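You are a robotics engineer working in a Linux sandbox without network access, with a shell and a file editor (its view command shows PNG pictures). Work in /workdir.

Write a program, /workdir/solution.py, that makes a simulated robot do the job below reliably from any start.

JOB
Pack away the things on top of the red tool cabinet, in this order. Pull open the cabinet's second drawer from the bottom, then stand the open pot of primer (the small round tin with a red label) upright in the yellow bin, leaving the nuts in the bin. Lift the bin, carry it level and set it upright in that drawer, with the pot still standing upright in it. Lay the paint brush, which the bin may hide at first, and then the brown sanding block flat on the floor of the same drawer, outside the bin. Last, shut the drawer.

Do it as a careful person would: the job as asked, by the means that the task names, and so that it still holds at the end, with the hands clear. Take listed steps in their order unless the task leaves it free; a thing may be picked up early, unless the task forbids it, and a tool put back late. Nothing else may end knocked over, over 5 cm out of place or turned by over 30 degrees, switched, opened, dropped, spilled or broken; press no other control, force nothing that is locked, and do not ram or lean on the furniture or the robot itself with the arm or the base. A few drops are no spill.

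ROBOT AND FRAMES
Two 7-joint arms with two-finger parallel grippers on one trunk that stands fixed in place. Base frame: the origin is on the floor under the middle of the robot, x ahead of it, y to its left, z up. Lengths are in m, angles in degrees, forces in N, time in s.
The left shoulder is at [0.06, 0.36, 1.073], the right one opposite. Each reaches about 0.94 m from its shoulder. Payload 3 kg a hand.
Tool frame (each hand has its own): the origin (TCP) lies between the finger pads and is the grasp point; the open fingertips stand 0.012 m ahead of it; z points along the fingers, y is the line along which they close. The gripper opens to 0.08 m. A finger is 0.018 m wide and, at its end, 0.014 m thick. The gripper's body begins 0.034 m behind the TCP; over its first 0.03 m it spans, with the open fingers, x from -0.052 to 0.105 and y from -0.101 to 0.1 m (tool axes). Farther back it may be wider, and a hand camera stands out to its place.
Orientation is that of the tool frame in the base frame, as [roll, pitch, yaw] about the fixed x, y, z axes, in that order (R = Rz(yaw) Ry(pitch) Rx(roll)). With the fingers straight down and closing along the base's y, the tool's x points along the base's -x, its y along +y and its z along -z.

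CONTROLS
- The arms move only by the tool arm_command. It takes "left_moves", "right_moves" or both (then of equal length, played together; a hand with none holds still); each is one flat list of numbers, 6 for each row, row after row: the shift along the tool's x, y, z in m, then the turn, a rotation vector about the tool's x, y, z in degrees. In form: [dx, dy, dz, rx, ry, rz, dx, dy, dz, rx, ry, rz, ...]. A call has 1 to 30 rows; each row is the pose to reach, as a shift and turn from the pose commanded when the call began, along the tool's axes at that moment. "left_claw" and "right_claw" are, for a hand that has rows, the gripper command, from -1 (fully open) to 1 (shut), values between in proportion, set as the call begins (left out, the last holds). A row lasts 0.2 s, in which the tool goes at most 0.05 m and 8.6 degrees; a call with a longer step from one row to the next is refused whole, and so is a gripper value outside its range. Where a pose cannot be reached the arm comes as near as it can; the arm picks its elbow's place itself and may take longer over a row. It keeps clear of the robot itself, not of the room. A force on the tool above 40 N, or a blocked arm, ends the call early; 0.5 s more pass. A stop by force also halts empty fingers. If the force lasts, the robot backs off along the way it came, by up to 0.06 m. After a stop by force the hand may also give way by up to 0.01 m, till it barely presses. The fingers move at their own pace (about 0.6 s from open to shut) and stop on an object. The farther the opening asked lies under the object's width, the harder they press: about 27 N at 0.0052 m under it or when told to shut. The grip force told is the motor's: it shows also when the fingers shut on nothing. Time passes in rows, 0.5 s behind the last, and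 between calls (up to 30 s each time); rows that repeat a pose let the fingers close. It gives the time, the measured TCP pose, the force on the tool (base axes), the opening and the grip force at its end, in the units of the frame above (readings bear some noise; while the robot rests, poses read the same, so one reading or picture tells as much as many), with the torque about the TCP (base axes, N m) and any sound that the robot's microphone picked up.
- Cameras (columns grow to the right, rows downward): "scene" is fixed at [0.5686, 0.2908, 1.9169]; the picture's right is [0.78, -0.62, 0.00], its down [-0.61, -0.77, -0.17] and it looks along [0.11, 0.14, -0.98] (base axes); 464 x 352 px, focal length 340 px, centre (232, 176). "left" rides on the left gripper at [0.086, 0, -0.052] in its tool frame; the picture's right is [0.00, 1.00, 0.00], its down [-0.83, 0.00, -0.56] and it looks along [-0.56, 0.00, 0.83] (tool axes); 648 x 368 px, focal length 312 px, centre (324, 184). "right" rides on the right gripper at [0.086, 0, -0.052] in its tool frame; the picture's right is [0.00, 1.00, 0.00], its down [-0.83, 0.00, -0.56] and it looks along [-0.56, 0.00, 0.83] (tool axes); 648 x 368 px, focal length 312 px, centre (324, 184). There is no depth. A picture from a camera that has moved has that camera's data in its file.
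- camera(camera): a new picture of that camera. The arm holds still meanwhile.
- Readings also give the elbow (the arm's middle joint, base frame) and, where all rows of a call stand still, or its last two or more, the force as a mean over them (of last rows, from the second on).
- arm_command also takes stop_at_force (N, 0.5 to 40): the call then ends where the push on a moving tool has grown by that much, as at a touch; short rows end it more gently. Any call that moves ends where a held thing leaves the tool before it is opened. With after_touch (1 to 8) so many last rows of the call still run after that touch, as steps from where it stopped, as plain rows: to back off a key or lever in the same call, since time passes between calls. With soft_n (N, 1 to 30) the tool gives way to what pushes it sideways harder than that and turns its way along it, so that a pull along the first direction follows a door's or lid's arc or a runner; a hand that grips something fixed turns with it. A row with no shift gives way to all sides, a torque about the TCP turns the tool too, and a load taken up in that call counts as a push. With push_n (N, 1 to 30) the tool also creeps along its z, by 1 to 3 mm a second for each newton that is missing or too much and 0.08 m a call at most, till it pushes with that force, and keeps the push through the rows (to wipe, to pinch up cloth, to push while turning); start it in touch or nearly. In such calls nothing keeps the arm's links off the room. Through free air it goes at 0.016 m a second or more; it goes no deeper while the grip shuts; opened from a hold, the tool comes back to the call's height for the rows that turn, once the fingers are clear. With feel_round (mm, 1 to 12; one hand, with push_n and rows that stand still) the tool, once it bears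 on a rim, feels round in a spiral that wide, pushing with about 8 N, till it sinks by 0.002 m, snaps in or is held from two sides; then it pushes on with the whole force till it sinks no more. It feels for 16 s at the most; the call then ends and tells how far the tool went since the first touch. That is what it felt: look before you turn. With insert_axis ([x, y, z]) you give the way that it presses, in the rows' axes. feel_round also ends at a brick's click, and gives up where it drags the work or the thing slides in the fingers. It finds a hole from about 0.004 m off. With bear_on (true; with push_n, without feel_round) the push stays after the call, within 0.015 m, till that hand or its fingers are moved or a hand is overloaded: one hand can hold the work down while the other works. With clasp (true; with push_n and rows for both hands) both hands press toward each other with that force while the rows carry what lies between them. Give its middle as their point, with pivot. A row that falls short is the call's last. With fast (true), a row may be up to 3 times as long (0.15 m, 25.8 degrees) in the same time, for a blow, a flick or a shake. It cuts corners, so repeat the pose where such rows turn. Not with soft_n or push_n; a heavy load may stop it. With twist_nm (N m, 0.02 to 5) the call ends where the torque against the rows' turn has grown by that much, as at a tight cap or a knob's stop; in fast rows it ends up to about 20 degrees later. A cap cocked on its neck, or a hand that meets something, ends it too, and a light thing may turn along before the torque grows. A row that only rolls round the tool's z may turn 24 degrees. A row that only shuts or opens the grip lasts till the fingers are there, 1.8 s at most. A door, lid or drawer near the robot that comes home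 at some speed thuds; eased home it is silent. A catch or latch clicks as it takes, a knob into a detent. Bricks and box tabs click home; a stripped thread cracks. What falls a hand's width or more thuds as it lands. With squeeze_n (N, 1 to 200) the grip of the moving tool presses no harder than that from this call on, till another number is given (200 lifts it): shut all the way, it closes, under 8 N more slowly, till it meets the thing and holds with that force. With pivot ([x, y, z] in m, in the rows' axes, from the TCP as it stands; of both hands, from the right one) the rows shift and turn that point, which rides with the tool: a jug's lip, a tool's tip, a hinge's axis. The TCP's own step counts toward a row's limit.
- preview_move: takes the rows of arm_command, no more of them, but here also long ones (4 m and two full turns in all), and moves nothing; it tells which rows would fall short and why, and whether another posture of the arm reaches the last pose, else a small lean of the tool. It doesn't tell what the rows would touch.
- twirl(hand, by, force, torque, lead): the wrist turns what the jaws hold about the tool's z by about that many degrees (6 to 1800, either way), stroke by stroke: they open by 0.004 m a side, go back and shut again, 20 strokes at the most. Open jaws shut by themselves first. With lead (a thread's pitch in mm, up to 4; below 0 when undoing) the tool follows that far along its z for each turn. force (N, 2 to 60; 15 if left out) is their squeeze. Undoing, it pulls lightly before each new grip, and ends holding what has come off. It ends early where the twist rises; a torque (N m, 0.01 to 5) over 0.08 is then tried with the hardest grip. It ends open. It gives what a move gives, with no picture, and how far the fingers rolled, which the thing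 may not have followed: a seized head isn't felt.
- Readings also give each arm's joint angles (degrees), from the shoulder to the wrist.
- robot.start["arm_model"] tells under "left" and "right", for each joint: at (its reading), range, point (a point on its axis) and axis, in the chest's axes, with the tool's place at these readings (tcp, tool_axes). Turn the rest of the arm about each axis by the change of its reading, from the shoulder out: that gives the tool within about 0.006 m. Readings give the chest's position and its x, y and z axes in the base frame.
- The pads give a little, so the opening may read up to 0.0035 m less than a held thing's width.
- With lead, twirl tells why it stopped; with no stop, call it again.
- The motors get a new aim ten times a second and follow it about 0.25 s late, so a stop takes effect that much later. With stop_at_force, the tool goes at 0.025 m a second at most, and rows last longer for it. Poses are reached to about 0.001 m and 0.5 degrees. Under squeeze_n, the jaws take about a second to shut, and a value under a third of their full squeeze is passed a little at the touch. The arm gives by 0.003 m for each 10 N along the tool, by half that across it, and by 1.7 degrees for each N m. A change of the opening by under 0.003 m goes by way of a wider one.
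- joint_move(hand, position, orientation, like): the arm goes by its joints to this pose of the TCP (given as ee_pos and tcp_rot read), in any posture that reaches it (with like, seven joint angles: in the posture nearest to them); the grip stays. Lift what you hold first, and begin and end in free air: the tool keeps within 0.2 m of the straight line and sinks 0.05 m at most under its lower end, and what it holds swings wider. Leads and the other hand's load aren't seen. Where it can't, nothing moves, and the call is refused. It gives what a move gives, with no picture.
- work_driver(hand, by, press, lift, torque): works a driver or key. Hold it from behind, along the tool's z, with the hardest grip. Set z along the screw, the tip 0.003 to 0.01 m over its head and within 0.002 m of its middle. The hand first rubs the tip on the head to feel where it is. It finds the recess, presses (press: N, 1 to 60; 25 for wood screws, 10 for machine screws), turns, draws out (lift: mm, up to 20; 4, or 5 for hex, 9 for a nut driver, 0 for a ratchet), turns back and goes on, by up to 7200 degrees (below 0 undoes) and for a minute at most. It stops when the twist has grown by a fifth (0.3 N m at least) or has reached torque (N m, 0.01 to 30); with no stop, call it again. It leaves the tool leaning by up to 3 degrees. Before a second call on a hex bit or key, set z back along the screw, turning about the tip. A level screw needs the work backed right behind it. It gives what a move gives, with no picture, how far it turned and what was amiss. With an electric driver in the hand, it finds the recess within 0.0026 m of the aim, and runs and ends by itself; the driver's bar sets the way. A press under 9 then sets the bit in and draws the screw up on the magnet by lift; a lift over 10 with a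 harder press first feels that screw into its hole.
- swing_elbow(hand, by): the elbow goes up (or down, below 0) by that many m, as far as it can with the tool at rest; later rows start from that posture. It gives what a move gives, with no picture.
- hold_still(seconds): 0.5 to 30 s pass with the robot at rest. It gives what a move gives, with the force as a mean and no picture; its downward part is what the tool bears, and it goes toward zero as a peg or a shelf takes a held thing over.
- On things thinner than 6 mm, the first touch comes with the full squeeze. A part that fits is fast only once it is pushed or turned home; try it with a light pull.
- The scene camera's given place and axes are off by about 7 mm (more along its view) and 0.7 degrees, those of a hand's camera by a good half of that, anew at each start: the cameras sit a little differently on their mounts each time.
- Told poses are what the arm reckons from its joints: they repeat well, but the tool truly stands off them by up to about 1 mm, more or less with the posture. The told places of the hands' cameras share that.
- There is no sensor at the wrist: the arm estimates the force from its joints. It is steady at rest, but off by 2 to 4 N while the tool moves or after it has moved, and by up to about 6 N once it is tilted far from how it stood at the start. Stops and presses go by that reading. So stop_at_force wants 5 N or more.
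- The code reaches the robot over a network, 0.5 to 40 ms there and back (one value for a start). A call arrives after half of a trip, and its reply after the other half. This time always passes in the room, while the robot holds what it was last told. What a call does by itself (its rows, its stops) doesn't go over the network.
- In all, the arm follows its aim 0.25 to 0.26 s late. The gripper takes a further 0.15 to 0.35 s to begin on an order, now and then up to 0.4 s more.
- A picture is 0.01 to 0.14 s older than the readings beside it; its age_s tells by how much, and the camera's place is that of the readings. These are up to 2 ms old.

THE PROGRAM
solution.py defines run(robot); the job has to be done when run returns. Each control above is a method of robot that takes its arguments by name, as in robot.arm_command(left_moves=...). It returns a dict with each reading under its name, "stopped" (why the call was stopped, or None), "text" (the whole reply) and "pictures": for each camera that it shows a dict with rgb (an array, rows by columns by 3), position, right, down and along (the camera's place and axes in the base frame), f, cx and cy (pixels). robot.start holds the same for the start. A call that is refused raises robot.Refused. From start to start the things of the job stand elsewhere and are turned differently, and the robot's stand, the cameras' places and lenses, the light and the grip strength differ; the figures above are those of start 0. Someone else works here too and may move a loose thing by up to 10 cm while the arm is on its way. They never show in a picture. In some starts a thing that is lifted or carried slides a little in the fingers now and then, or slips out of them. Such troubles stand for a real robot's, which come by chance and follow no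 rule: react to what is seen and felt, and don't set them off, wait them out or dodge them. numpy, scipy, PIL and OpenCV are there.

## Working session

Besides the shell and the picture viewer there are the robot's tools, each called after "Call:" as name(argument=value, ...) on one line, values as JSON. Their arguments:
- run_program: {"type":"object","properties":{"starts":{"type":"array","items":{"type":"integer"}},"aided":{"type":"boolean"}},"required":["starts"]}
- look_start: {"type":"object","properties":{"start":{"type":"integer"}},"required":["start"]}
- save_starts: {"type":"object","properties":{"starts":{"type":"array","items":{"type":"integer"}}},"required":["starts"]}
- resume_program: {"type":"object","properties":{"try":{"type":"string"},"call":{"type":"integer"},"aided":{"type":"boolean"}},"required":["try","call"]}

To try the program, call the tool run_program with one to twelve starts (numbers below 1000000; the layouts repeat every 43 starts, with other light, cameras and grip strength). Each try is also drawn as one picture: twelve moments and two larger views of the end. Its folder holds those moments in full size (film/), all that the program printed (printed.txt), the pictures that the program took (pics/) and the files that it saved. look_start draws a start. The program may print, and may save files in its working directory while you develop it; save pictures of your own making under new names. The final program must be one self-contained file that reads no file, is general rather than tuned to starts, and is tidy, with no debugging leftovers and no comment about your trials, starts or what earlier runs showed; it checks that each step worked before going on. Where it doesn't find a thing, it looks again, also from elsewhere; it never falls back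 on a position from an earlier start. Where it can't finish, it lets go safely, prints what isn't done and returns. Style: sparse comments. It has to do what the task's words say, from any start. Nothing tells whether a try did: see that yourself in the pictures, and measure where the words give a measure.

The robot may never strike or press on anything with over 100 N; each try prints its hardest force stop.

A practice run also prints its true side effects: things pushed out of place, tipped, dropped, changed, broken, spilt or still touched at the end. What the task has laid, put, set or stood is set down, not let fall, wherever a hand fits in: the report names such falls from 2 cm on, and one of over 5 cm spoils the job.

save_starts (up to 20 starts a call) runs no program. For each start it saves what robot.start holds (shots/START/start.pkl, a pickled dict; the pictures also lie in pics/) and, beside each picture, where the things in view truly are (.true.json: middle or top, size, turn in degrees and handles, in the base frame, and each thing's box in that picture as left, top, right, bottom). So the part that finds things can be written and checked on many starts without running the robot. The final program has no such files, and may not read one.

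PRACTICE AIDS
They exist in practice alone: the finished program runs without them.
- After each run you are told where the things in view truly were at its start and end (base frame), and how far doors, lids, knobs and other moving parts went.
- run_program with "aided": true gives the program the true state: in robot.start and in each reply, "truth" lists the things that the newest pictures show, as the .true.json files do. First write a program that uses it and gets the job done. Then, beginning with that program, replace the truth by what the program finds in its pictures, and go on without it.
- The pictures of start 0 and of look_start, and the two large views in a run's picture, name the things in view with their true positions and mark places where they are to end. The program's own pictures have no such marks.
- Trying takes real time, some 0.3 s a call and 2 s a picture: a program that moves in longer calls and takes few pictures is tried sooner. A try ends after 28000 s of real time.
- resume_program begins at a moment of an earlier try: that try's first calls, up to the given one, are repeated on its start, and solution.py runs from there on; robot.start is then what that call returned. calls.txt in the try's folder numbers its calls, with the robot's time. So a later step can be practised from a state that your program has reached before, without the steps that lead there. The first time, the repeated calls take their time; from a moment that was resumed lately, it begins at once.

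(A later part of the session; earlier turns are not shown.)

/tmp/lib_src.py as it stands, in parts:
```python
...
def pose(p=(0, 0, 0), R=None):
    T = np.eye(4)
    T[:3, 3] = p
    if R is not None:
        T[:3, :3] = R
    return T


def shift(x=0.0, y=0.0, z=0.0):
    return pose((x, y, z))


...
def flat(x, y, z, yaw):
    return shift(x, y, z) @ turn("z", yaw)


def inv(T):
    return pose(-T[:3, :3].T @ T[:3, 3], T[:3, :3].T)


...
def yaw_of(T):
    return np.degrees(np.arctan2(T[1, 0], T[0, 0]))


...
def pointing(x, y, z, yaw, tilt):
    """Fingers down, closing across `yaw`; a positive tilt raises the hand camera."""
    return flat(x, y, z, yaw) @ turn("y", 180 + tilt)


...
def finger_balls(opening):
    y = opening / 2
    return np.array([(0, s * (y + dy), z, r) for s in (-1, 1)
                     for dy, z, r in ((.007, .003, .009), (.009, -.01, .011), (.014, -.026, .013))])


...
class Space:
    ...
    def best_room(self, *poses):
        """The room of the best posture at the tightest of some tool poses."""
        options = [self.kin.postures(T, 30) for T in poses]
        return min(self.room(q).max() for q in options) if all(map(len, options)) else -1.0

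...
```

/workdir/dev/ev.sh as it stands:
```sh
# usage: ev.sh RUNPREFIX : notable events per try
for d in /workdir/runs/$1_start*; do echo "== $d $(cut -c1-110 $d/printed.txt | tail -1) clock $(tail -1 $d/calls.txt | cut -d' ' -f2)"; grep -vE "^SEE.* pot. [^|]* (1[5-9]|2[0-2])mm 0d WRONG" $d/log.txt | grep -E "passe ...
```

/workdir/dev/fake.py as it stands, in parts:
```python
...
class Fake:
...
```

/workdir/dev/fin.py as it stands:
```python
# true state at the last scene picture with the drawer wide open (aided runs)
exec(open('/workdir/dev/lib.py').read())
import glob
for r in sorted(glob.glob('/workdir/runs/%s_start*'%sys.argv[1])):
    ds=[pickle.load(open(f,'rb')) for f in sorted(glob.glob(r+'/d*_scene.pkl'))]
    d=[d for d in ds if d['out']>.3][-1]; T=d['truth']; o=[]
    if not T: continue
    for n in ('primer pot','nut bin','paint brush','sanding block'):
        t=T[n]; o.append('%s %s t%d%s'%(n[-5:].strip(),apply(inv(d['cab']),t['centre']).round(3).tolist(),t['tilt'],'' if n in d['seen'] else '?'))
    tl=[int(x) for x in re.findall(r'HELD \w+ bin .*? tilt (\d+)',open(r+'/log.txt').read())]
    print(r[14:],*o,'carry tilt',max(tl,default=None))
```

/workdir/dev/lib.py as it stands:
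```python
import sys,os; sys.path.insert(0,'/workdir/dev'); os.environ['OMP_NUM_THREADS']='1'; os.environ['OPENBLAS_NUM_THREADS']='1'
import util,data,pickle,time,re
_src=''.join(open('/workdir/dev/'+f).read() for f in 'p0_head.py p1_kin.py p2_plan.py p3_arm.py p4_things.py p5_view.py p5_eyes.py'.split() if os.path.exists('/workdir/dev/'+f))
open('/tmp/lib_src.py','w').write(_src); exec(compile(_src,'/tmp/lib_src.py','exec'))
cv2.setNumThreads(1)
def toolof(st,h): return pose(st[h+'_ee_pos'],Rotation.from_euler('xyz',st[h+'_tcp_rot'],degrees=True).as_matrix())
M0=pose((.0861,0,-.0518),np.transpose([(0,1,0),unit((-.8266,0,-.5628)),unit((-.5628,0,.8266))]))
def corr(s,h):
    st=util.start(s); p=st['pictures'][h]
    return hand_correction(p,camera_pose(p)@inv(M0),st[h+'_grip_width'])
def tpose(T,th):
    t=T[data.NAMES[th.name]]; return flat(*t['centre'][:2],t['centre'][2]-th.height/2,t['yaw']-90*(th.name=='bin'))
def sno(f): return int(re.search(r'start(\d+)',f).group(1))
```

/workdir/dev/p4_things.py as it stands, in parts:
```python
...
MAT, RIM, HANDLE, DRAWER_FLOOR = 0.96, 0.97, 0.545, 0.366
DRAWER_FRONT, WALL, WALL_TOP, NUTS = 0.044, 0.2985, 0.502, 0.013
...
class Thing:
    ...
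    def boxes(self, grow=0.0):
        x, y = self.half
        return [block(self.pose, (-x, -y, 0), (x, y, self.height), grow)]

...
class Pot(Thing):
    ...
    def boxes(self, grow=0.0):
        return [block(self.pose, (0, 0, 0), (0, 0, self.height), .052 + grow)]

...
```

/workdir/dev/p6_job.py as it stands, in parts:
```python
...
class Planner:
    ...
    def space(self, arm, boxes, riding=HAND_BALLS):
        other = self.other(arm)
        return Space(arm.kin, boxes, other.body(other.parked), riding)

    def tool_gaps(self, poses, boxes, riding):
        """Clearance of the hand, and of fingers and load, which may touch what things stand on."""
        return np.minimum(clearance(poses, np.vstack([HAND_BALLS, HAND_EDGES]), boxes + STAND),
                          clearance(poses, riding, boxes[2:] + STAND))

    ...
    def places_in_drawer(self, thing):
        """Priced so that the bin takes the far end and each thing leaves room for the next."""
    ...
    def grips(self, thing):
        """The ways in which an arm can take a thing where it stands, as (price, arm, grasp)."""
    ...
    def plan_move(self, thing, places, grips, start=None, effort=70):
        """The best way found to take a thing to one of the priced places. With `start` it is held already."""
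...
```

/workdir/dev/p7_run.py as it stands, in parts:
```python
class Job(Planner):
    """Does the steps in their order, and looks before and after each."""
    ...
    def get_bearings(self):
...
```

```bash
cd /workdir; python dev/fin.py 037; bash dev/ev.sh 037 170; grep -cE "ok" /tmp/fake22.txt; grep -vE ": ok" /tmp/fake22.txt | cut -c1-200; tail -21 /tmp/fake22.txt | cut -c1-150
```

```text
037_start135 r pot [-0.16, -0.198, 0.415] t0 t bin [-0.164, -0.195, 0.429] t0 brush [-0.166, 0.17, 0.374] t0 block [-0.165, 0.049, 0.381] t0 carry tilt 7
037_start192 r pot [-0.16, -0.195, 0.415] t0 t bin [-0.164, -0.195, 0.429] t0 brush [-0.136, 0.191, 0.374] t0 block [-0.165, 0.069, 0.381] t0 carry tilt 0
037_start193 r pot [-0.161, -0.196, 0.415] t0 t bin [-0.163, -0.195, 0.429] t0 brush [-0.226, 0.089, 0.374] t0 block [-0.105, 0.089, 0.381] t0 carry tilt 2
037_start194 r pot [-0.168, -0.192, 0.415] t0 t bin [-0.165, -0.195, 0.429] t0 brush [-0.166, 0.008, 0.374] t0 block [-0.163, 0.131, 0.381] t0 carry tilt 0
037_start195 r pot [-0.166, -0.19, 0.415] t0 t bin [-0.163, -0.194, 0.429] t0 brush [-0.158, 0.17, 0.374] t0 block [-0.165, 0.05, 0.381] t0 carry tilt 1
037_start196 r pot [-0.162, -0.197, 0.415] t0 t bin [-0.168, -0.194, 0.429] t0 brush [-0.135, 0.191, 0.374] t0 block [-0.133, 0.07, 0.381] t0 carry tilt 3
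037_start197 r pot [-0.091, -0.147, 0.415] t0 t bin [-0.092, -0.152, 0.429] t0 brush [-0.129, 0.19, 0.374] t0 block [-0.158, 0.047, 0.381] t0 carry tilt 7
037_start198 r pot [-0.168, 0.202, 0.415] t0 t bin [-0.166, 0.196, 0.429] t0 brush [-0.166, -0.169, 0.374] t0 block [-0.163, -0.052, 0.381] t0 carry tilt 5
037_start199 r pot [-0.163, -0.189, 0.415] t0 t bin [-0.162, -0.194, 0.429] t0 brush [-0.17, 0.169, 0.374] t0 block [-0.163, 0.047, 0.381] t0 carry tilt 1
037_start200 r pot [-0.155, -0.194, 0.415] t0 t bin [-0.156, -0.194, 0.429] t0 brush [-0.161, 0.17, 0.374] t0 block [-0.157, 0.01, 0.381] t0 carry tilt 9
037_start201 r pot [-0.166, -0.195, 0.415] t0 t bin [-0.166, -0.195, 0.429] t0 brush [-0.134, 0.19, 0.374] t0 block [-0.104, 0.07, 0.381] t0 carry tilt 2
037_start202 r pot [-0.17, -0.195, 0.415] t0 t bin [-0.171, -0.195, 0.429] t0 brush [-0.226, 0.053, 0.374] t0 block [-0.137, 0.131, 0.381] t0 carry tilt 3
== /workdir/runs/037_start135 All things are packed away and the drawer is shut. clock 478.9
P pot left 2.56 0.149 0.001 0.973; P bin left 0.68 -0.165 -0.19 0.366; 
HELD advance bin [0.449, -0.088, 0.449] tilt 7 slid [-0. 16. 26.] w 0.0097 pot tilt 7
P sanding block left 1.19 0.14 0. 0.96; DRAG brush; DRAG brush; P brush left 0.87 -0.165 0.17 0.366; P sanding block left 0.82 -0.165 0.05 0.366; 
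== /workdir/runs/037_start192 All things are packed away and the drawer is shut. clock 492.0
P pot left 1.18 0.151 0.001 0.973; P bin left 0.62 -0.165 -0.19 0.366; DRAG brush; P brush left 0.96 -0.135 0.19 0.366; P sanding block left 0.97 -0.165 0.07 0.366; 
== /workdir/runs/037_start193 All things are packed away and the drawer is shut. clock 437.8
P pot left 2.19 0.149 -0. 0.973; P bin left 0.65 -0.165 -0.19 0.366; DRAG brush; P brush left 2.15 -0.225 0.09 0.366; P sanding block left 0.98 -0.105 0.09 0.366; 
== /workdir/runs/037_start194 All things are packed away and the drawer is shut. clock 528.5
P pot left 1.08 0.152 -0. 0.973; P bin left 0.65 -0.164 -0.19 0.366; P brush left 2.08 -0.194 0.01 0.366; 
SEE #136 s pot+ n0.92/0.68/0.21 10mm 0d | bin+ n0.80/0.64 5mm 0d | brush-  53mm -0d WRONG | block+ n0.99/0.39 4mm 0d
SEE #137 l brush- n0.94/0.34 d0.85/0.28 LOST
FAILED aim
P brush left 2.18 -0.224 0.05 0.366; 
  #161 277.6 l arm_c moves=2 p[0.657, 0.744, 1.034] F[-1.0, 0.7, -0.3] w0.0 23.3 STOP row 2: the held thing left the tool
HELD advance brush [0.737, 0.765, 0.968] tilt 0 slid [ -7. -21.  59.] w 0.0 pot tilt 0
P brush left 1.56 -0.164 0.01 0.366; 
  #198 347.7 l arm_c moves=29 stop_at_force=5.45 p[0.353, 0.368, 0.398] F[0.9, -0.1, 1.2] w0.0 22.5 STOP row 12: the held thing left the tool
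HELD down brush [0.375, 0.391, 0.374] tilt 0 slid [-4.  1. 16.] w 0.0 pot tilt 0
P brush left 1.32 -0.164 0.01 0.366; 
FAILED aim
P sanding block left 1.71 -0.164 0.13 0.366; 
== /workdir/runs/037_start195 All things are packed away and the drawer is shut. clock 453.2
P pot right 1.88 0.164 -0.058 0.973; P bin right 0.74 -0.164 -0.19 0.366; DRAG brush; P brush right 1.08 -0.164 0.17 0.366; P sanding block right 1.25 -0.164 0.05 0.366; 
== /workdir/runs/037_start196 All things are packed away and the drawer is shut. clock 586.5
SEE #17 l pot+ d0.99/0.60/0.46 1mm 0d | bin+ d0.96/0.92 3mm 0d | brush+ d0.99/0.90 2mm -1d | block- d0.87/0.33 LOST
P bin left 1.42 0.14 -0.06 0.96; P pot right 2.03 0.148 -0.053 0.973; 
FAILED aim
P pot right 2.10 0.148 -0.054 0.973; 
SEARCH pot
SEARCH pot
P bin left 0.63 -0.164 -0.19 0.366; P brush left 2.13 -0.134 0.19 0.366; 
FAILED take
P brush left 2.26 -0.134 0.19 0.366; P sanding block left 0.97 -0.134 0.07 0.366; 
== /workdir/runs/037_start197 All things are packed away and the drawer is shut. clock 634.9
P pot right 0.96 0.14 -0.24 0.96; P pot left 1.09 0.153 0.002 0.973; P bin left 0.90 -0.097 -0.15 0.366; 
HELD advance bin [0.412, 0.054, 0.632] tilt 7 slid [  1. -16.  27.] w 0.0093 pot tilt 7
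HELD advance bin [0.412, 0.054, 0.448] tilt 7 slid [  1. -17.  26.] w 0.0095 pot tilt 7
DRAG brush; P brush left 2.04 -0.127 0.19 0.366; P sanding block left 2.10 -0.157 0.05 0.366; 
== /workdir/runs/037_start198 All things are packed away and the drawer is shut. clock 463.0
P pot right 0.94 0.152 0.002 0.973; P bin right 0.74 -0.165 0.19 0.366; DRAG brush; P brush right 0.95 -0.165 -0.17 0.366; P sanding block right 1.14 -0.165 -0.05 0.366; 
== /workdir/runs/037_start199 All things are packed away and the drawer is shut. clock 443.5
P pot right 1.00 0.176 -0.033 0.973; P bin right 0.68 -0.164 -0.19 0.366; DRAG brush; P brush right 1.00 -0.164 0.17 0.366; P sanding block right 0.92 -0.164 0.05 0.366; 
== /workdir/runs/037_start200 All things are packed away and the drawer is shut. clock 590.2
P pot left 0.99 0.151 0.001 0.973; P bin left 1.04 -0.157 -0.19 0.366; 
HELD advance bin [0.352, 0.112, 0.63] tilt 9 slid [  1. -19.  29.] w 0.0105 pot tilt 9
HELD advance bin [0.352, 0.113, 0.447] tilt 9 slid [  1. -19.  28.] w 0.0108 pot tilt 9
DRAG brush; P brush left 1.11 -0.157 0.17 0.366; 
SEARCH sanding block
P sanding block left 1.49 -0.157 0.01 0.366; 
== /workdir/runs/037_start201 All things are packed away and the drawer is shut. clock 484.7
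P bin right 1.40 0.2 -0.03 0.96; P pot right 0.95 0.207 -0.023 0.973; P bin right 0.87 -0.164 -0.19 0.366; P brush left 1.69 -0.134 0.19 0.366; P sanding block left 1.40 -0.104 0.07 0.366; 
== /workdir/runs/037_start202 All things are packed away and the drawer is shut. clock 508.1
P bin left 1.50 0.17 0.09 0.96; P pot left 1.00 0.164 0.09 0.973; P bin left 0.64 -0.165 -0.19 0.366; P brush left 1.66 -0.225 0.05 0.366; P sanding block left 0.91 -0.135 0.13 0.366; 
42
22: Stopped: the sanding block did not get into the drawer. Not done: lay the sanding block in calls 512 clock 655 cpu 873 room 0.002 plans 10 drags 9 short 0 outs ['0.160', '0.369'] replans 0 failed 
22: Stopped: the sanding block did not get into the drawer. Not done: lay the sanding block in calls 512 clock 655 cpu 873 room 0.002 plans 10 drags 9
23: ok calls 284 clock 382 cpu 26 room 0.005 plans 4 drags 1 short 0 outs ['0.160', '0.369', '0.220', '0.000'] replans 0 failed 0 depth ['0.057', '0.1
24: ok calls 289 clock 386 cpu 39 room -0.004 plans 5 drags 0 short 0 outs ['0.160', '0.369', '0.220', '0.000'] replans 0 failed 0 depth ['0.102', '0.
25: ok calls 308 clock 407 cpu 117 room -0.007 plans 5 drags 1 short 0 outs ['0.140', '0.354', '0.220', '0.000'] replans 0 failed 0 depth ['0.057', '0
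26: ok calls 274 clock 363 cpu 33 room 0.001 plans 4 drags 1 short 0 outs ['0.160', '0.369', '0.220', '0.000'] replans 0 failed 0 depth ['0.057', '0.1
27: ok calls 270 clock 359 cpu 35 room 0.005 plans 4 drags 1 short 0 outs ['0.160', '0.369', '0.220', '0.000'] replans 0 failed 0 depth ['0.057', '0.1
28: ok calls 288 clock 383 cpu 172 room -0.005 plans 4 drags 1 short 0 outs ['0.160', '0.369', '0.220', '0.000'] replans 0 failed 0 depth ['0.057', '0
29: ok calls 284 clock 374 cpu 37 room 0.002 plans 5 drags 0 short 0 outs ['0.160', '0.369', '0.220', '0.000'] replans 0 failed 0 depth ['0.103', '0.0
30: ok calls 297 clock 388 cpu 40 room 0.002 plans 5 drags 0 short 0 outs ['0.160', '0.369', '0.220', '0.000'] replans 0 failed 0 depth ['0.102', '0.0
31: ok calls 261 clock 348 cpu 28 room 0.005 plans 4 drags 0 short 0 outs ['0.160', '0.369', '0.220', '0.000'] replans 0 failed 0 depth ['0.057', '0.1
32: ok calls 269 clock 360 cpu 41 room -0.002 plans 4 drags 1 short 0 outs ['0.160', '0.369', '0.220', '0.000'] replans 0 failed 0 depth ['0.057', '0.
33: ok calls 291 clock 387 cpu 25 room 0.005 plans 5 drags 0 short 0 outs ['0.160', '0.369', '0.220', '0.000'] replans 0 failed 0 depth ['0.057', '0.0
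34: ok calls 283 clock 384 cpu 45 room 0.010 plans 6 drags 0 short 0 outs ['0.160', '0.369', '0.000'] replans 0 failed 0 depth ['0.102', '0.062', '0.0
35: ok calls 356 clock 476 cpu 78 room -0.007 plans 7 drags 1 short 0 outs ['0.160', '0.369', '0.220', '0.000'] replans 0 failed 0 depth ['0.056', '0.
36: ok calls 257 clock 341 cpu 32 room -0.007 plans 4 drags 0 short 0 outs ['0.160', '0.369', '0.220', '0.000'] replans 0 failed 0 depth ['0.057', '0.
37: ok calls 252 clock 343 cpu 33 room 0.005 plans 4 drags 0 short 0 outs ['0.160', '0.369', '0.220', '0.000'] replans 0 failed 0 depth ['0.057', '0.1
38: ok calls 324 clock 425 cpu 47 room 0.007 plans 6 drags 2 short 0 outs ['0.160', '0.369', '0.000'] replans 0 failed 0 depth ['0.103', '0.057', '0.1
39: ok calls 269 clock 365 cpu 43 room 0.005 plans 4 drags 1 short 0 outs ['0.160', '0.369', '0.220', '0.000'] replans 0 failed 0 depth ['0.057', '0.1
40: ok calls 297 clock 397 cpu 48 room 0.005 plans 5 drags 1 short 0 outs ['0.160', '0.369', '0.220', '0.000'] replans 0 failed 0 depth ['0.102', '0.0
41: ok calls 295 clock 391 cpu 24 room 0.005 plans 5 drags 1 short 0 outs ['0.160', '0.369', '0.220', '0.000'] replans 0 failed 0 depth ['0.057', '0.1
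42: ok calls 287 clock 381 cpu 39 room -0.002 plans 5 drags 0 short 0 outs ['0.160', '0.369', '0.220', '0.000'] replans 0 failed 0 depth ['0.056', '0.
```

```bash
cd /workdir && cat dev/fake.py; cat dev/dbg.py | head -120
```

```text
import sys,time,io,contextlib,traceback,os
sys.path.insert(0,'/workdir/dev'); os.environ['OMP_NUM_THREADS']='1'; os.environ['OPENBLAS_NUM_THREADS']='1'
import numpy as np, util
src=''.join(open('/workdir/dev/'+f).read() for f in 'p0_head.py p1_kin.py p2_plan.py p3_arm.py p4_things.py p6_job.py p7_run.py dbg.py aided.py'.split())
open('/tmp/fk_%d.py'%os.getpid(),'w').write(src); exec(compile(src,'/tmp/fk_%d.py'%os.getpid(),'exec'))
class Fake:
    class Refused(Exception): pass
    def __init__(s,n,jolt=None):
        s.start=util.start(n); T=util.truth(n); s.kin={h:Kinematics(h,s.start) for h in SIDES}
        s.q={h:np.array(s.start[h+'_joint angles'],float) for h in SIDES}; s.w={h:.08 for h in SIDES}
        o,a=util.cab(n); s.C=flat(*o,0,a); s.out=0; s.things=[Pot(),Bin(),Brush(),Block()]; s.held={}; s.clock=0; s.calls=0; s.minroom=1; s.tt=T
        for th in s.things:
            t=T[NAMES[th.name]]; th.pose=flat(*t['centre'][:2],MAT,t['yaw']-90*(th.name=='bin'))
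        s.start['truth']=s.truth(); s.jolt=jolt; s.rng=np.random.default_rng(n)
    def truth(s):
        d=dict(s.tt['fifth tool cabinet drawer']); d['now']=s.out; d['handles']=[apply(s.C,(-s.out,0,.538))]; d['axis']=-s.C[:3,0]
        return [d]+[dict(name=NAMES[t.name],centre=(t.pose[:3,3]+UP*t.height/2).round(4).tolist(),yaw=round(yaw_of(t.pose)+90*(t.name=='bin'),1),tilt=0) for t in s.things]
    def reply(s,stopped=None):
        s.calls+=1; r=dict(clock=round(s.clock,1),stopped=stopped,text='',pictures={})
        for h in SIDES:
            T=s.kin[h].tool(s.q[h]); r.update({h+'_ee_pos':T[:3,3],h+'_tcp_rot':Rotation.from_matrix(T[:3,:3]).as_euler('xyz',degrees=True),h+'_joint angles':s.q[h],h+'_grip_width':round(s.w[h],4),h+'_ft_force':[0,0,-9*(s.held.get(h,'handle')!='handle' and s.held[h][0].pose[2,3]>MAT+.003)],h+'_ft_torque':[0,0,0],h+'_finger_force':float(os.environ.get('STRENGTH',35))})
        return r
    def camera(s,camera): return dict(s.reply(),truth=s.truth())
    def hold_still(s,seconds): return s.reply()
    def inbin(s): return np.linalg.norm(s.things[0].pose[:3,3]-s.things[1].pose[:3,3])<.05
    def setout(s,out):
        for t in s.things:
            if t.pose[2,3]<.5: t.pose=shift(*s.C[:3,0]*(s.out-out))@t.pose
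        s.out=out
    def put(s,h,q,drag=False):
        A=s.kin[h].tool(s.q[h]); s.q[h]=q; T=s.kin[h].tool(q); hd=s.held.get(h)
        if hd=='handle': s.setout(s.out-(T[:3,3]-A[:3,3])@s.C[:3,0])
        elif hd:
            th,g=hd; new=T@inv(g)
            if th.name=='bin': new=flat(*(T[:3,3]-flat(0,0,0,yaw_of(new))[:3,:3]@g[:3,3]),yaw_of(new))
            if th.name=='bin' and s.inbin(): s.things[0].pose=new@inv(th.pose)@s.things[0].pose
            th.pose=new
        elif s.w[h]<.001:
            tips=apply(inv(s.C)@T,[(x,0,z) for x in(-.009,.009) for z in (.012,0,-.012,-.024)]); tips=tips[(tips[:,2]<.558)&(tips[:,2]>.5)]
            if len(tips):
                if tips[:,0].mean()>.02-s.out and s.out>.05: s.setout(max(s.out,.044-tips[:,0].min()))
                else:
                    s.setout(max(0,min(s.out,-.004-tips[:,0].max())))
                    if tips[:,0].max()>-.003: return 'touch'
            tip=apply(T,(-.009,0,.012))
            for th in s.things[2:]:
                l=apply(inv(th.pose),tip)
                if (np.abs(l[:2])<th.half).all() and l[2]<th.height+(.002 if drag else -.001):
                    if drag: th.pose=shift(*(tip-apply(A,(-.009,0,.012)))*(1,1,0))@th.pose
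                    elif T[2,3]<A[2,3]: return 'touch'
        o='left' if h=='right' else 'right'; c,r,_=s.kin[o].body(s.q[o],HAND_BALLS)
        bx=furniture(s.C,s.out)+[b for t in s.things if not(hd and hd!='handle' and (hd[0] is t or (hd[0].name=='bin' and t.name=='pot'))) for b in t.boxes()]
        room=Space(s.kin[h],bx,np.column_stack([c[0],r]),HAND_BALLS).room(q)[0]
        if room<min(-.004,s.minroom): print('TIGHT %.3f'%room,h,q.round(),T[:3,3].round(3))
        s.minroom=min(s.minroom,room)
        if hd and hd!='handle':
            z=hd[0].pose[2,3]; base=DRAWER_FLOOR if z<.6 else (MAT+.012*(hd[0].name=='pot' and s.inbin()))
            if -.02<z-base<0 and T[2,3]<A[2,3] and (z<.6 or apply(inv(s.C),hd[0].pose[:3,3])[0]>.03): return 'touch'
    def joint_move(s,hand,position,orientation,like):
        s.clock+=1.3
        for q in np.linspace(s.q[hand],like,5)[1:]: s.put(hand,q)
        return s.reply()
    def arm_command(s,**k):
        h='left' if 'left_moves' in k else 'right'; T0=s.kin[h].tool(s.q[h]); rows=np.reshape(k[h+'_moves'],(-1,6)); s.clock+=.5+.2*len(rows)
        if h+'_claw' in k:
            w=(1-k[h+'_claw'])*.04
            if w<.001 and s.w[h]>.001:
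                if np.abs(apply(inv(s.C),T0[:3,3])[[0,2]]-(-s.out,HANDLE)).max()<.01: s.held[h]='handle'; w=.026
                if np.abs(np.abs(apply(inv(s.C),T0[:3,3])[1:])-(WALL,.494)).max()<.005: s.held[h]='handle'; w=.006
                for th in s.things:
                    g=inv(th.pose)@T0
                    for G in th.grasps():
                        if (np.linalg.norm(G.T[:3,3]-g[:3,3])<.006 or th.name=='pot' and abs(np.hypot(*g[:2,3])-.05)<.004 and .05<g[2,3]<.072): s.held[h]=(th,g); w=G.width
            elif w>s.w[h] and h in s.held:
                hd=s.held.pop(h)
                if hd!='handle':
                    th=hd[0]; z=th.pose[2,3]; th.pose=flat(*th.pose[:2,3],DRAWER_FLOOR if z<.6 else (MAT+.012*(th.name=='pot' and s.inbin())),yaw_of(th.pose))
            s.w[h]=w
        prev=T0
        for r in rows:
            T=T0@pose(r[:3],Rotation.from_rotvec(r[3:],degrees=True).as_matrix()); d,a=gap(prev,T); prev=T
            if d>.05 or a>8.6: raise s.Refused('long row')
            q,ok=s.kin[h].settle(s.q[h][None],T,6)
            if not ok[0] or s.kin[h].slack(q[0])<0: print('SHORT',h,q[0].round(),ok); break
            if s.put(h,q[0],'push_n' in k) and 'stop_at_force' in k: return s.reply('touch')
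        return s.reply()
def one(n,verbose=False):
    f=Fake(n); buf=io.StringIO(); _LOG[0]=buf; _N[0]=0; t=time.process_time(); res='ok'
    with contextlib.redirect_stdout(buf):
        try: run(f)
        except Trouble as e: res='TROUBLE '+str(e)
        except Exception: res='CRASH '+traceback.format_exc()
    txt=buf.getvalue(); res=res if 'Stopped' not in txt else txt[txt.index('Stopped'):][:90]; open('/tmp/fake_%d.txt'%n,'w').write(txt)
    return f'{n}: {res} calls {f.calls} clock {f.clock:.0f} cpu {time.process_time()-t:.0f} room {f.minroom:.3f} plans {txt.count("PLAN ")-txt.count("REPLAN")} drags {txt.count("push_n")} short {txt.count("SHORT")} outs {[l.split()[2] for l in txt.splitlines() if l.startswith("OUT")]} replans {txt.count("REPLAN")} failed {txt.count("FAILED")} depth {[l.split("]")[0].split()[-1] for l in txt.splitlines() if l.startswith(("PLAN pot","PLAN bin"))]} end {f.out:.3f}'
if __name__=='__main__':
    from multiprocessing import Pool
    L=[int(a) for a in sys.argv[1:]] or range(43)
    with Pool(2) as p:
        for r in p.imap(one,L): print(r,flush=True)


import pickle as _pk, time as _tm
_N=[0]; _LOG=[None]; _TR={}; _LAST={}
NAMES={'pot':'primer pot','bin':'nut bin','brush':'paint brush','sanding block':'sanding block'}
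def LOG(*a):
    if _LOG[0] is None: _LOG[0]=open('log.txt','w',buffering=1)
    print(*a,file=_LOG[0])
def DBG(arm,control,args,reply):
    if control=='refused': LOG('   REFUSED',arm.side,np.round(args,1),reply); return
    _N[0]+=1
    if control=='joint_move': e='dq %.1f'%np.abs(arm.q-args['like']).max()
    else: e=' '.join(f'{k}={(np.round(v,2) if not k.endswith("moves") else len(v)//6)}' for k,v in args.items()).replace(arm.side+'_','')
    st=(reply['stopped'] or '').split(';')[0].replace('stopped in ','STOP ').replace('the force on the tool changed by as much as was asked','touch').replace(f' ({arm.side} hand)','')
    LOG(f"  #{_N[0]} {reply['clock']} {arm.side[0]} {control[:5]} {e} p{arm.read('ee_pos').round(3).tolist()} F{arm.read('ft_force').tolist()} T{arm.read('ft_torque').tolist()} w{arm.opening} {arm.read('finger_force')} q{arm.q.round().astype(int).tolist()}",st, *[l for l in reply['text'].split('\n') if 'heard' in l or 'short' in l])
def TRUTH(rep):
    _LAST['seen']=set()
    for t in rep.get('truth') or []:
        if 'top' not in t: _TR[t['name']]=t; _LAST['seen'].add(t['name'])
def TPOSE(th):
    t=_TR[NAMES[th.name]]
    return flat(*t['centre'][:2],t['centre'][2]-th.height/2,t['yaw']-90*(th.name=='bin'))
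def SHOT(eyes,cam):
    j=eyes.job; rep=j.robot.camera(camera=cam); _N[0]+=1; TRUTH(rep); _LAST['cam']=cam; pic=rep['pictures'][cam]
    d=dict(pic=pic,cam=cam,truth=dict(_TR),seen=_LAST['seen'],rd={k:v for k,v in j.readings.items() if k not in('pictures','truth')},cab=j.cabinet,belief={t.name:(t.pose,t.error) for t in j.things},out=j.out,corr=eyes.corrections.get(cam))
    _pk.dump(d,open('d%03d_%s.pkl'%(_N[0],cam),'wb'))
    if cam!='scene' and cam not in eyes.corrections:
        arm=[a for a in j.arms if a.side==cam][0]; LOG('MOUNT',cam,(inv(arm.T)@camera_pose(pic))[:3,3].round(4),arm.mount[:3,3].round(4))
    return pic
def TCAB():
    t=_TR['fifth tool cabinet drawer']; ax=np.array(t['axis']); h=np.array(t['handles'][0])-ax*t['now']
    return flat(h[0],h[1],0,np.round(np.degrees(np.arctan2(-ax[1],-ax[0]))))
def CAB(eyes,tag,sides):
    C=eyes.job.cabinet; e=''
    if 'fifth tool cabinet drawer' in _TR: D=inv(TCAB())@C; e='err %s %.2f'%((D[:2,3]*1000).round(1),yaw_of(D))
    LOG('CAB',tag,C[:2,3].round(3),'%.1f'%yaw_of(C),sides.round(2),e)
def SIGHT(th,found):
    _LAST.setdefault('s',{}).setdefault(th.name,[]).extend('%s%.2f/%.2f%s'%('n' if n=='near' else 'd',s.fit,s.shown,'/%.2f'%s.clear if th.name=='pot' else '') for n,s in found if s.pose is not None)
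def CHECK(eyes,view,things,seen):
    out=[]
    for th in things:
        e=''
        if th.pose is None: e='LOST'
        elif NAMES[th.name] in _LAST['seen']:
            D=th.pose-TPOSE(th); a=(wrap((yaw_of(th.pose)-yaw_of(TPOSE(th)))*360/th.period)*th.period/360) if th.period else 0; d=np.linalg.norm(D[:2,3])*1000
            e='%.0fmm %.0fd'%(d,a)+(' WRONG' if d>15 or abs(a)>8 or abs(D[2,3])>.02 else '')+(' TILT%d'%_TR[NAMES[th.name]]['tilt'] if _TR[NAMES[th.name]]['tilt']>3 else '')
        else: e=str(th.pose[:3,3].round(3).tolist())+'%.0f'%yaw_of(th.pose)
        out.append(f"{th.name[-5:]}{'+' if th in seen else '-'} {' '.join(_LAST.get('s',{}).get(th.name,[]))} {e}")
    _LAST['s']={}
    LOG('SEE #%d'%_N[0],_LAST['cam'][0],' | '.join(out))
def OUT(job,seen):
    LOG('OUT belief %.3f seen %s true %s'%(job.out,None if seen is None else round(seen,3),_TR.get('fifth tool cabinet drawer',{}).get('now')))
def HELD(job,th,plan,tag):
    if not job.robot.start.get('truth'): return
    TRUTH(job.robot.camera(camera=plan.arm.side)); _N[0]+=1; t=_TR.get(NAMES[th.name])
    if t: LOG('HELD',tag,th.name,t['centre'],'tilt',t['tilt'],'slid',((apply(inv(plan.arm.T),t['centre'])-apply(inv(plan.grasp.T),(0,0,th.height/2)))*1000).round(),'w',plan.arm.opening,'pot tilt',_TR.get('primer pot',{}).get('tilt'))
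def NOTE(job,thing,plan):
    g=plan.grasp.T; P=inv(job.cabinet)@plan.place
    LOG('PLAN',thing.name,plan.arm.side,'cost %.2f'%plan.cost,'grasp',g[:3,3].round(3),'tilt %.0f'%np.degrees(np.arcsin(g[2,0])),'place',P[:3,3].round(3),'%.0f'%yaw_of(P),tuple(float(v) for v in plan.style),len(plan.path),'cpu %.0f'%_tm.process_time())
_N[0]=1
```

```bash
cd /workdir && grep -E "^PLAN|DRAG|FAILED|REPLAN|Stopped|TIGHT" /tmp/fake_22.txt | cut -c1-200; echo; grep -E "^PLAN|DRAG|FAILED|REPLAN|Stopped|TIGHT" runs/037_start194/log.txt | cut -c1-200
```

```text
PLAN pot left cost 1.06 grasp [0.032 0.038 0.057] tilt 15 place [0.151 0.    0.973] 20 (0.17, 0.02, 0.0, 0.0) 29 cpu 376
PLAN bin left cost 0.79 grasp [0.    0.07  0.102] tilt -0 place [-0.105 -0.15   0.366] 90 (0.06, 0.02, 0.0, 0.0) 45 cpu 383
PLAN brush left cost 2.61 grasp [-0.075  0.     0.015] tilt 12 place [-0.225 -0.01   0.366] -120 (0.04, 0.02, 360.0, 0.0) 60 cpu 403
DRAG sanding block
DRAG sanding block
PLAN sanding block left cost 0.22 grasp [0.    0.    0.015] tilt -0 place [0.17 0.18 0.96] 6 (0.04, 0.02, 0.0, 0.0) 12 cpu 526
DRAG sanding block
PLAN sanding block left cost 0.23 grasp [0.    0.    0.015] tilt -0 place [0.17 0.24 0.96] 6 (0.04, 0.02, 0.0, 0.0) 12 cpu 631
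DRAG sanding block
PLAN sanding block left cost 0.22 grasp [0.    0.    0.015] tilt -0 place [0.17 0.18 0.96] 6 (0.04, 0.02, 0.0, 0.0) 12 cpu 776
DRAG sanding block
PLAN sanding block left cost 0.23 grasp [0.    0.    0.015] tilt -0 place [0.17 0.24 0.96] 6 (0.04, 0.02, 0.0, 0.0) 12 cpu 881
DRAG sanding block
PLAN sanding block left cost 0.22 grasp [0.    0.    0.015] tilt -0 place [0.17 0.18 0.96] 6 (0.04, 0.02, 0.0, 0.0) 12 cpu 981
DRAG sanding block
PLAN sanding block left cost 0.23 grasp [0.    0.    0.015] tilt -0 place [0.17 0.24 0.96] 6 (0.04, 0.02, 0.0, 0.0) 12 cpu 1085
DRAG sanding block
PLAN sanding block left cost 0.22 grasp [0.    0.    0.015] tilt -0 place [0.17 0.18 0.96] 6 (0.04, 0.02, 0.0, 0.0) 12 cpu 1199
DRAG sanding block
Stopped: the sanding block did not get into the drawer. Not done: lay the sanding block in the drawer, shut the drawer.

PLAN pot left cost 1.08 grasp [-0.049 -0.009  0.057] tilt 15 place [ 0.152 -0.     0.973] -80 (0.17, 0.02, 0.0, 0.0) 29 cpu 13
PLAN bin left cost 0.65 grasp [ 0.    -0.07   0.102] tilt -0 place [-0.164 -0.19   0.366] 180 (0.06, 0.02, 0.0, 0.0) 45 cpu 19
PLAN brush left cost 2.08 grasp [0.035 0.    0.016] tilt 36 place [-0.194  0.01   0.366] 150 (0.04, 0.02, 360.0, 0.0) 53 cpu 38
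FAILED aim
PLAN brush left cost 2.18 grasp [-0.075  0.     0.015] tilt 12 place [-0.224  0.05   0.366] 120 (0.06, 0.02, 0.0, 0.0) 52 cpu 52
PLAN brush left cost 1.56 grasp [0.035 0.    0.016] tilt 24 place [-0.164  0.01   0.366] 180 (0.04, 0.02, 360.0, 0.0) 53 cpu 67
PLAN brush left cost 1.32 grasp [0.035 0.    0.015] tilt 12 place [-0.164  0.01   0.366] 180 (0.04, 0.02, 0.0, 0.0) 12 cpu 76
FAILED aim
PLAN sanding block left cost 1.71 grasp [0.    0.    0.017] tilt 12 place [-0.164  0.13   0.366] 0 (0.04, 0.02, 0.0, -0.15) 49 cpu 111
```

```bash
cd /workdir/dev && cat > s1.py <<'E'
import sys; sys.argv=sys.argv[:1]
from fake import *
import fake
def state(n,binT,brushT):
    f=Fake(n); fake._LOG[0]=io.StringIO(); j=Job(f); j.get_bearings(); j.out=.369; C=j.cabinet
    j.strength=22
    j.bin.pose=C@flat(*binT[:2],DRAWER_FLOOR,binT[2]); j.pot.pose=j.bin.pose@shift(z=NUTS)
    if brushT: j.brush.pose=C@flat(*brushT[:2],DRAWER_FLOOR,brushT[2])
    return j
if __name__=='__main__':
  for brushT in (None,(-.225,-.01,-120)):
    j=state(22,(-.105,-.15,90),brushT); C=j.cabinet
    if brushT is None: j.brush.pose=None
    pl=j.places_in_drawer(j.block); print(len(pl))
    for arm in j.arms:
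        sp=j.space(arm,j.boxes(without=j.block)); 
        for tilt in (-12,0,12,24,36):
            ok={}
            t=time.time()
            for pr,T in pl:
                H=T@pointing(0,0,.017,0,tilt)
                if j.tool_gaps([H],j.boxes(without=j.block),finger_balls(.08))[0]>.005:
                    r=sp.best_room(H,shift(z=.2)@H)
                    if r>0:
                        L=inv(C)@T; ok.setdefault((round(L[0,3],2),round(L[1,3],2)),[]).append(int(round(yaw_of(L))))
            print(arm.side,tilt,sum(map(len,ok.values())),'%.1fs'%(time.time()-t),{(float(k[0]),float(k[1])):len(v) for k,v in ok.items()})
E
python s1.py
```

```text
608
left -12 181 1.6s {(-0.22, 0.05): 2, (-0.22, 0.07): 4, (-0.22, 0.09): 5, (-0.22, 0.11): 5, (-0.22, 0.13): 4, (-0.22, 0.15): 3, (-0.22, 0.17): 2, (-0.22, 0.19): 1, (-0.22, 0.21): 1, (-0.19, 0.05): 4, (-0.19, 0.07): 6, (-0.19, 0.09): 9, (-0.19, 0.11): 10, (-0.19, 0.13): 8, (-0.19, 0.15): 6, (-0.19, 0.17): 4, (-0.19, 0.19): 1, (-0.19, 0.21): 1, (-0.16, 0.05): 4, (-0.16, 0.07): 5, (-0.16, 0.09): 9, (-0.16, 0.11): 10, (-0.16, 0.13): 9, (-0.16, 0.15): 7, (-0.16, 0.17): 8, (-0.16, 0.19): 3, (-0.16, 0.21): 2, (-0.13, 0.05): 3, (-0.13, 0.07): 4, (-0.13, 0.09): 6, (-0.13, 0.11): 6, (-0.13, 0.13): 5, (-0.13, 0.15): 4, (-0.13, 0.17): 6, (-0.13, 0.19): 4, (-0.13, 0.21): 3, (-0.1, 0.09): 1, (-0.1, 0.11): 1, (-0.1, 0.13): 1, (-0.1, 0.15): 1, (-0.1, 0.17): 1, (-0.1, 0.19): 1, (-0.1, 0.21): 1}
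left 0 282 1.7s {(-0.22, 0.01): 1, (-0.22, 0.03): 1, (-0.22, 0.05): 2, (-0.22, 0.07): 3, (-0.22, 0.09): 3, (-0.22, 0.11): 3, (-0.22, 0.13): 2, (-0.22, 0.15): 1, (-0.22, 0.17): 1, (-0.19, 0.05): 6, (-0.19, 0.07): 8, (-0.19, 0.09): 12, (-0.19, 0.11): 12, (-0.19, 0.13): 11, (-0.19, 0.15): 10, (-0.19, 0.17): 7, (-0.19, 0.19): 3, (-0.16, 0.05): 4, (-0.16, 0.07): 7, (-0.16, 0.09): 11, (-0.16, 0.11): 11, (-0.16, 0.13): 11, (-0.16, 0.15): 12, (-0.16, 0.17): 11, (-0.16, 0.19): 5, (-0.16, 0.21): 1, (-0.13, 0.05): 3, (-0.13, 0.07): 7, (-0.13, 0.09): 12, (-0.13, 0.11): 12, (-0.13, 0.13): 12, (-0.13, 0.15): 12, (-0.13, 0.17): 12, (-0.13, 0.19): 7, (-0.13, 0.21): 3, (-0.1, 0.05): 2, (-0.1, 0.07): 4, (-0.1, 0.09): 7, (-0.1, 0.11): 7, (-0.1, 0.13): 7, (-0.1, 0.15): 7, (-0.1, 0.17): 4, (-0.1, 0.19): 3, (-0.1, 0.21): 2}
left 12 207 2.3s {(-0.22, 0.03): 2, (-0.22, 0.05): 3, (-0.22, 0.07): 5, (-0.22, 0.09): 5, (-0.22, 0.11): 4, (-0.22, 0.13): 2, (-0.22, 0.15): 2, (-0.22, 0.17): 1, (-0.22, 0.19): 1, (-0.19, 0.05): 4, (-0.19, 0.07): 9, (-0.19, 0.09): 10, (-0.19, 0.11): 10, (-0.19, 0.13): 9, (-0.19, 0.15): 6, (-0.19, 0.17): 4, (-0.19, 0.19): 2, (-0.16, 0.05): 5, (-0.16, 0.07): 6, (-0.16, 0.09): 10, (-0.16, 0.11): 10, (-0.16, 0.13): 9, (-0.16, 0.15): 9, (-0.16, 0.17): 7, (-0.16, 0.19): 4, (-0.13, 0.05): 4, (-0.13, 0.07): 8, (-0.13, 0.09): 11, (-0.13, 0.11): 7, (-0.13, 0.13): 7, (-0.13, 0.15): 8, (-0.13, 0.17): 7, (-0.13, 0.19): 6, (-0.13, 0.21): 1, (-0.1, 0.07): 1, (-0.1, 0.09): 1, (-0.1, 0.11): 1, (-0.1, 0.13): 1, (-0.1, 0.15): 1, (-0.1, 0.17): 2, (-0.1, 0.19): 2}
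left 24 159 1.6s {(-0.22, 0.03): 1, (-0.22, 0.05): 2, (-0.22, 0.07): 4, (-0.22, 0.09): 4, (-0.22, 0.11): 4, (-0.22, 0.13): 3, (-0.22, 0.15): 1, (-0.19, 0.03): 1, (-0.19, 0.05): 2, (-0.19, 0.07): 6, (-0.19, 0.09): 8, (-0.19, 0.11): 7, (-0.19, 0.13): 5, (-0.19, 0.15): 6, (-0.19, 0.17): 6, (-0.19, 0.19): 2, (-0.19, 0.21): 2, (-0.16, 0.05): 2, (-0.16, 0.07): 4, (-0.16, 0.09): 9, (-0.16, 0.11): 8, (-0.16, 0.13): 6, (-0.16, 0.15): 6, (-0.16, 0.17): 7, (-0.16, 0.19): 4, (-0.16, 0.21): 2, (-0.13, 0.05): 1, (-0.13, 0.07): 3, (-0.13, 0.09): 5, (-0.13, 0.11): 6, (-0.13, 0.13): 6, (-0.13, 0.15): 6, (-0.13, 0.17): 4, (-0.13, 0.19): 3, (-0.13, 0.21): 2, (-0.1, 0.09): 2, (-0.1, 0.11): 2, (-0.1, 0.13): 2, (-0.1, 0.15): 2, (-0.1, 0.17): 1, (-0.1, 0.19): 1, (-0.1, 0.21): 1}
left 36 91 1.5s {(-0.22, 0.03): 1, (-0.22, 0.05): 1, (-0.22, 0.07): 2, (-0.22, 0.09): 3, (-0.22, 0.11): 4, (-0.22, 0.13): 4, (-0.22, 0.15): 4, (-0.22, 0.17): 1, (-0.19, 0.05): 1, (-0.19, 0.09): 2, (-0.19, 0.11): 2, (-0.19, 0.13): 4, (-0.19, 0.15): 4, (-0.19, 0.17): 3, (-0.19, 0.19): 3, (-0.19, 0.21): 1, (-0.16, 0.05): 1, (-0.16, 0.07): 1, (-0.16, 0.09): 2, (-0.16, 0.11): 3, (-0.16, 0.13): 3, (-0.16, 0.15): 3, (-0.16, 0.17): 3, (-0.16, 0.19): 3, (-0.16, 0.21): 3, (-0.13, 0.05): 1, (-0.13, 0.09): 1, (-0.13, 0.11): 2, (-0.13, 0.13): 2, (-0.13, 0.15): 3, (-0.13, 0.17): 3, (-0.13, 0.19): 3, (-0.13, 0.21): 2, (-0.1, 0.07): 1, (-0.1, 0.09): 3, (-0.1, 0.11): 2, (-0.1, 0.13): 1, (-0.1, 0.15): 1, (-0.1, 0.17): 2, (-0.1, 0.19): 2}
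right -12 0 0.8s {}
right 0 0 0.8s {}
right 12 0 0.9s {}
right 24 0 0.8s {}
right 36 0 0.8s {}
256
left -12 47 0.6s {(-0.22, 0.15): 1, (-0.22, 0.17): 2, (-0.22, 0.19): 1, (-0.22, 0.21): 1, (-0.19, 0.15): 2, (-0.19, 0.17): 3, (-0.19, 0.19): 1, (-0.19, 0.21): 1, (-0.16, 0.17): 8, (-0.16, 0.19): 3, (-0.16, 0.21): 2, (-0.13, 0.15): 4, (-0.13, 0.17): 6, (-0.13, 0.19): 4, (-0.13, 0.21): 3, (-0.1, 0.13): 1, (-0.1, 0.15): 1, (-0.1, 0.17): 1, (-0.1, 0.19): 1, (-0.1, 0.21): 1}
left 0 89 0.7s {(-0.22, 0.17): 1, (-0.19, 0.15): 3, (-0.19, 0.17): 5, (-0.19, 0.19): 3, (-0.16, 0.15): 2, (-0.16, 0.17): 11, (-0.16, 0.19): 5, (-0.16, 0.21): 1, (-0.13, 0.15): 12, (-0.13, 0.17): 12, (-0.13, 0.19): 7, (-0.13, 0.21): 3, (-0.1, 0.11): 1, (-0.1, 0.13): 7, (-0.1, 0.15): 7, (-0.1, 0.17): 4, (-0.1, 0.19): 3, (-0.1, 0.21): 2}
left 12 49 0.7s {(-0.22, 0.17): 1, (-0.22, 0.19): 1, (-0.19, 0.15): 2, (-0.19, 0.17): 3, (-0.19, 0.19): 2, (-0.16, 0.15): 1, (-0.16, 0.17): 7, (-0.16, 0.19): 4, (-0.13, 0.15): 8, (-0.13, 0.17): 7, (-0.13, 0.19): 6, (-0.13, 0.21): 1, (-0.1, 0.13): 1, (-0.1, 0.15): 1, (-0.1, 0.17): 2, (-0.1, 0.19): 2}
left 24 47 0.7s {(-0.22, 0.15): 1, (-0.19, 0.15): 2, (-0.19, 0.17): 5, (-0.19, 0.19): 2, (-0.19, 0.21): 2, (-0.16, 0.17): 7, (-0.16, 0.19): 4, (-0.16, 0.21): 2, (-0.13, 0.15): 6, (-0.13, 0.17): 4, (-0.13, 0.19): 3, (-0.13, 0.21): 2, (-0.1, 0.13): 2, (-0.1, 0.15): 2, (-0.1, 0.17): 1, (-0.1, 0.19): 1, (-0.1, 0.21): 1}
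left 36 36 0.7s {(-0.22, 0.15): 1, (-0.22, 0.17): 1, (-0.19, 0.15): 2, (-0.19, 0.17): 2, (-0.19, 0.19): 3, (-0.19, 0.21): 1, (-0.16, 0.17): 3, (-0.16, 0.19): 3, (-0.16, 0.21): 3, (-0.13, 0.15): 3, (-0.13, 0.17): 3, (-0.13, 0.19): 3, (-0.13, 0.21): 2, (-0.1, 0.13): 1, (-0.1, 0.15): 1, (-0.1, 0.17): 2, (-0.1, 0.19): 2}
right -12 0 0.4s {}
right 0 0 0.4s {}
right 12 0 0.4s {}
right 24 0 0.4s {}
right 36 0 0.4s {}
```

```bash
cd /workdir/dev && cat > s2.py <<'E'
from s1 import *
j=state(22,(-.105,-.15,90),(-.225,-.01,-120)); C=j.cabinet
th=j.block
print('block',(inv(C)@th.pose)[:3,3],yaw_of(inv(C)@th.pose))
g=j.grips(th); print([(round(p,2),a.side,round(yaw_of(x.T)),round(np.degrees(np.arcsin(x.T[2,0]))),x.T[2,3].round(3)) for p,a,x in g])
pl=j.places_in_drawer(th)
def show(p):
    if p is None: print(None); return
    L=inv(C)@p.place; print('cost',p.cost,L[:3,3].round(3),yaw_of(L).round(),p.style,'tilt',round(np.degrees(np.arcsin(p.grasp.T[2,0]))))
t=time.time(); show(j.plan_move(th,pl,g)); print(time.time()-t)
t=time.time(); show(j.plan_move(th,pl,g,effort=300)); print(time.time()-t)
old=j.styles
j.styles=lambda thing,place:[s._replace(aside=-.3) for s in old(thing,place) if s.aside==0]
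t=time.time(); show(j.plan_move(th,pl,g)); print(time.time()-t)
E
python s2.py
```

```text
block [0.28779246 0.19586858 0.96      ] 6.000000000000003
[(np.float64(0.21), 'left', 180, -12, np.float64(0.017)), (np.float64(0.06), 'left', 180, 0, np.float64(0.015)), (np.float64(0.21), 'left', 180, 12, np.float64(0.017)), (np.float64(0.21), 'left', 0, -12, np.float64(0.017)), (np.float64(0.06), 'left', 0, 0, np.float64(0.015)), (np.float64(0.21), 'left', 0, 12, np.float64(0.017)), (np.float64(0.36), 'left', 0, 24, np.float64(0.018)), (np.float64(0.65), 'left', 0, 36, np.float64(0.018)), (np.float64(0.43), 'left', 180, -12, np.float64(0.028)), (np.float64(0.28), 'left', 180, 0, np.float64(0.026)), (np.float64(0.43), 'left', 180, 12, np.float64(0.028)), (np.float64(0.43), 'left', 0, -12, np.float64(0.028)), (np.float64(0.28), 'left', 0, 0, np.float64(0.026)), (np.float64(0.43), 'left', 0, 12, np.float64(0.028)), (np.float64(0.58), 'left', 0, 24, np.float64(0.029)), (np.float64(0.74), 'left', 0, 36, np.float64(0.029))]
None
32.322131395339966
cost 2.0475978234284065 [-0.164  0.17   0.366] 120.0 Style(lift=0.04, pull=0.02, spin=0, aside=-0.15) tilt 36
160.34680485725403
cost 2.5443494676986966 [-0.134  0.17   0.366] 90.0 Style(lift=0.04, pull=0.02, spin=np.float64(-360.0), aside=-0.3) tilt 0
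17.38351583480835
```

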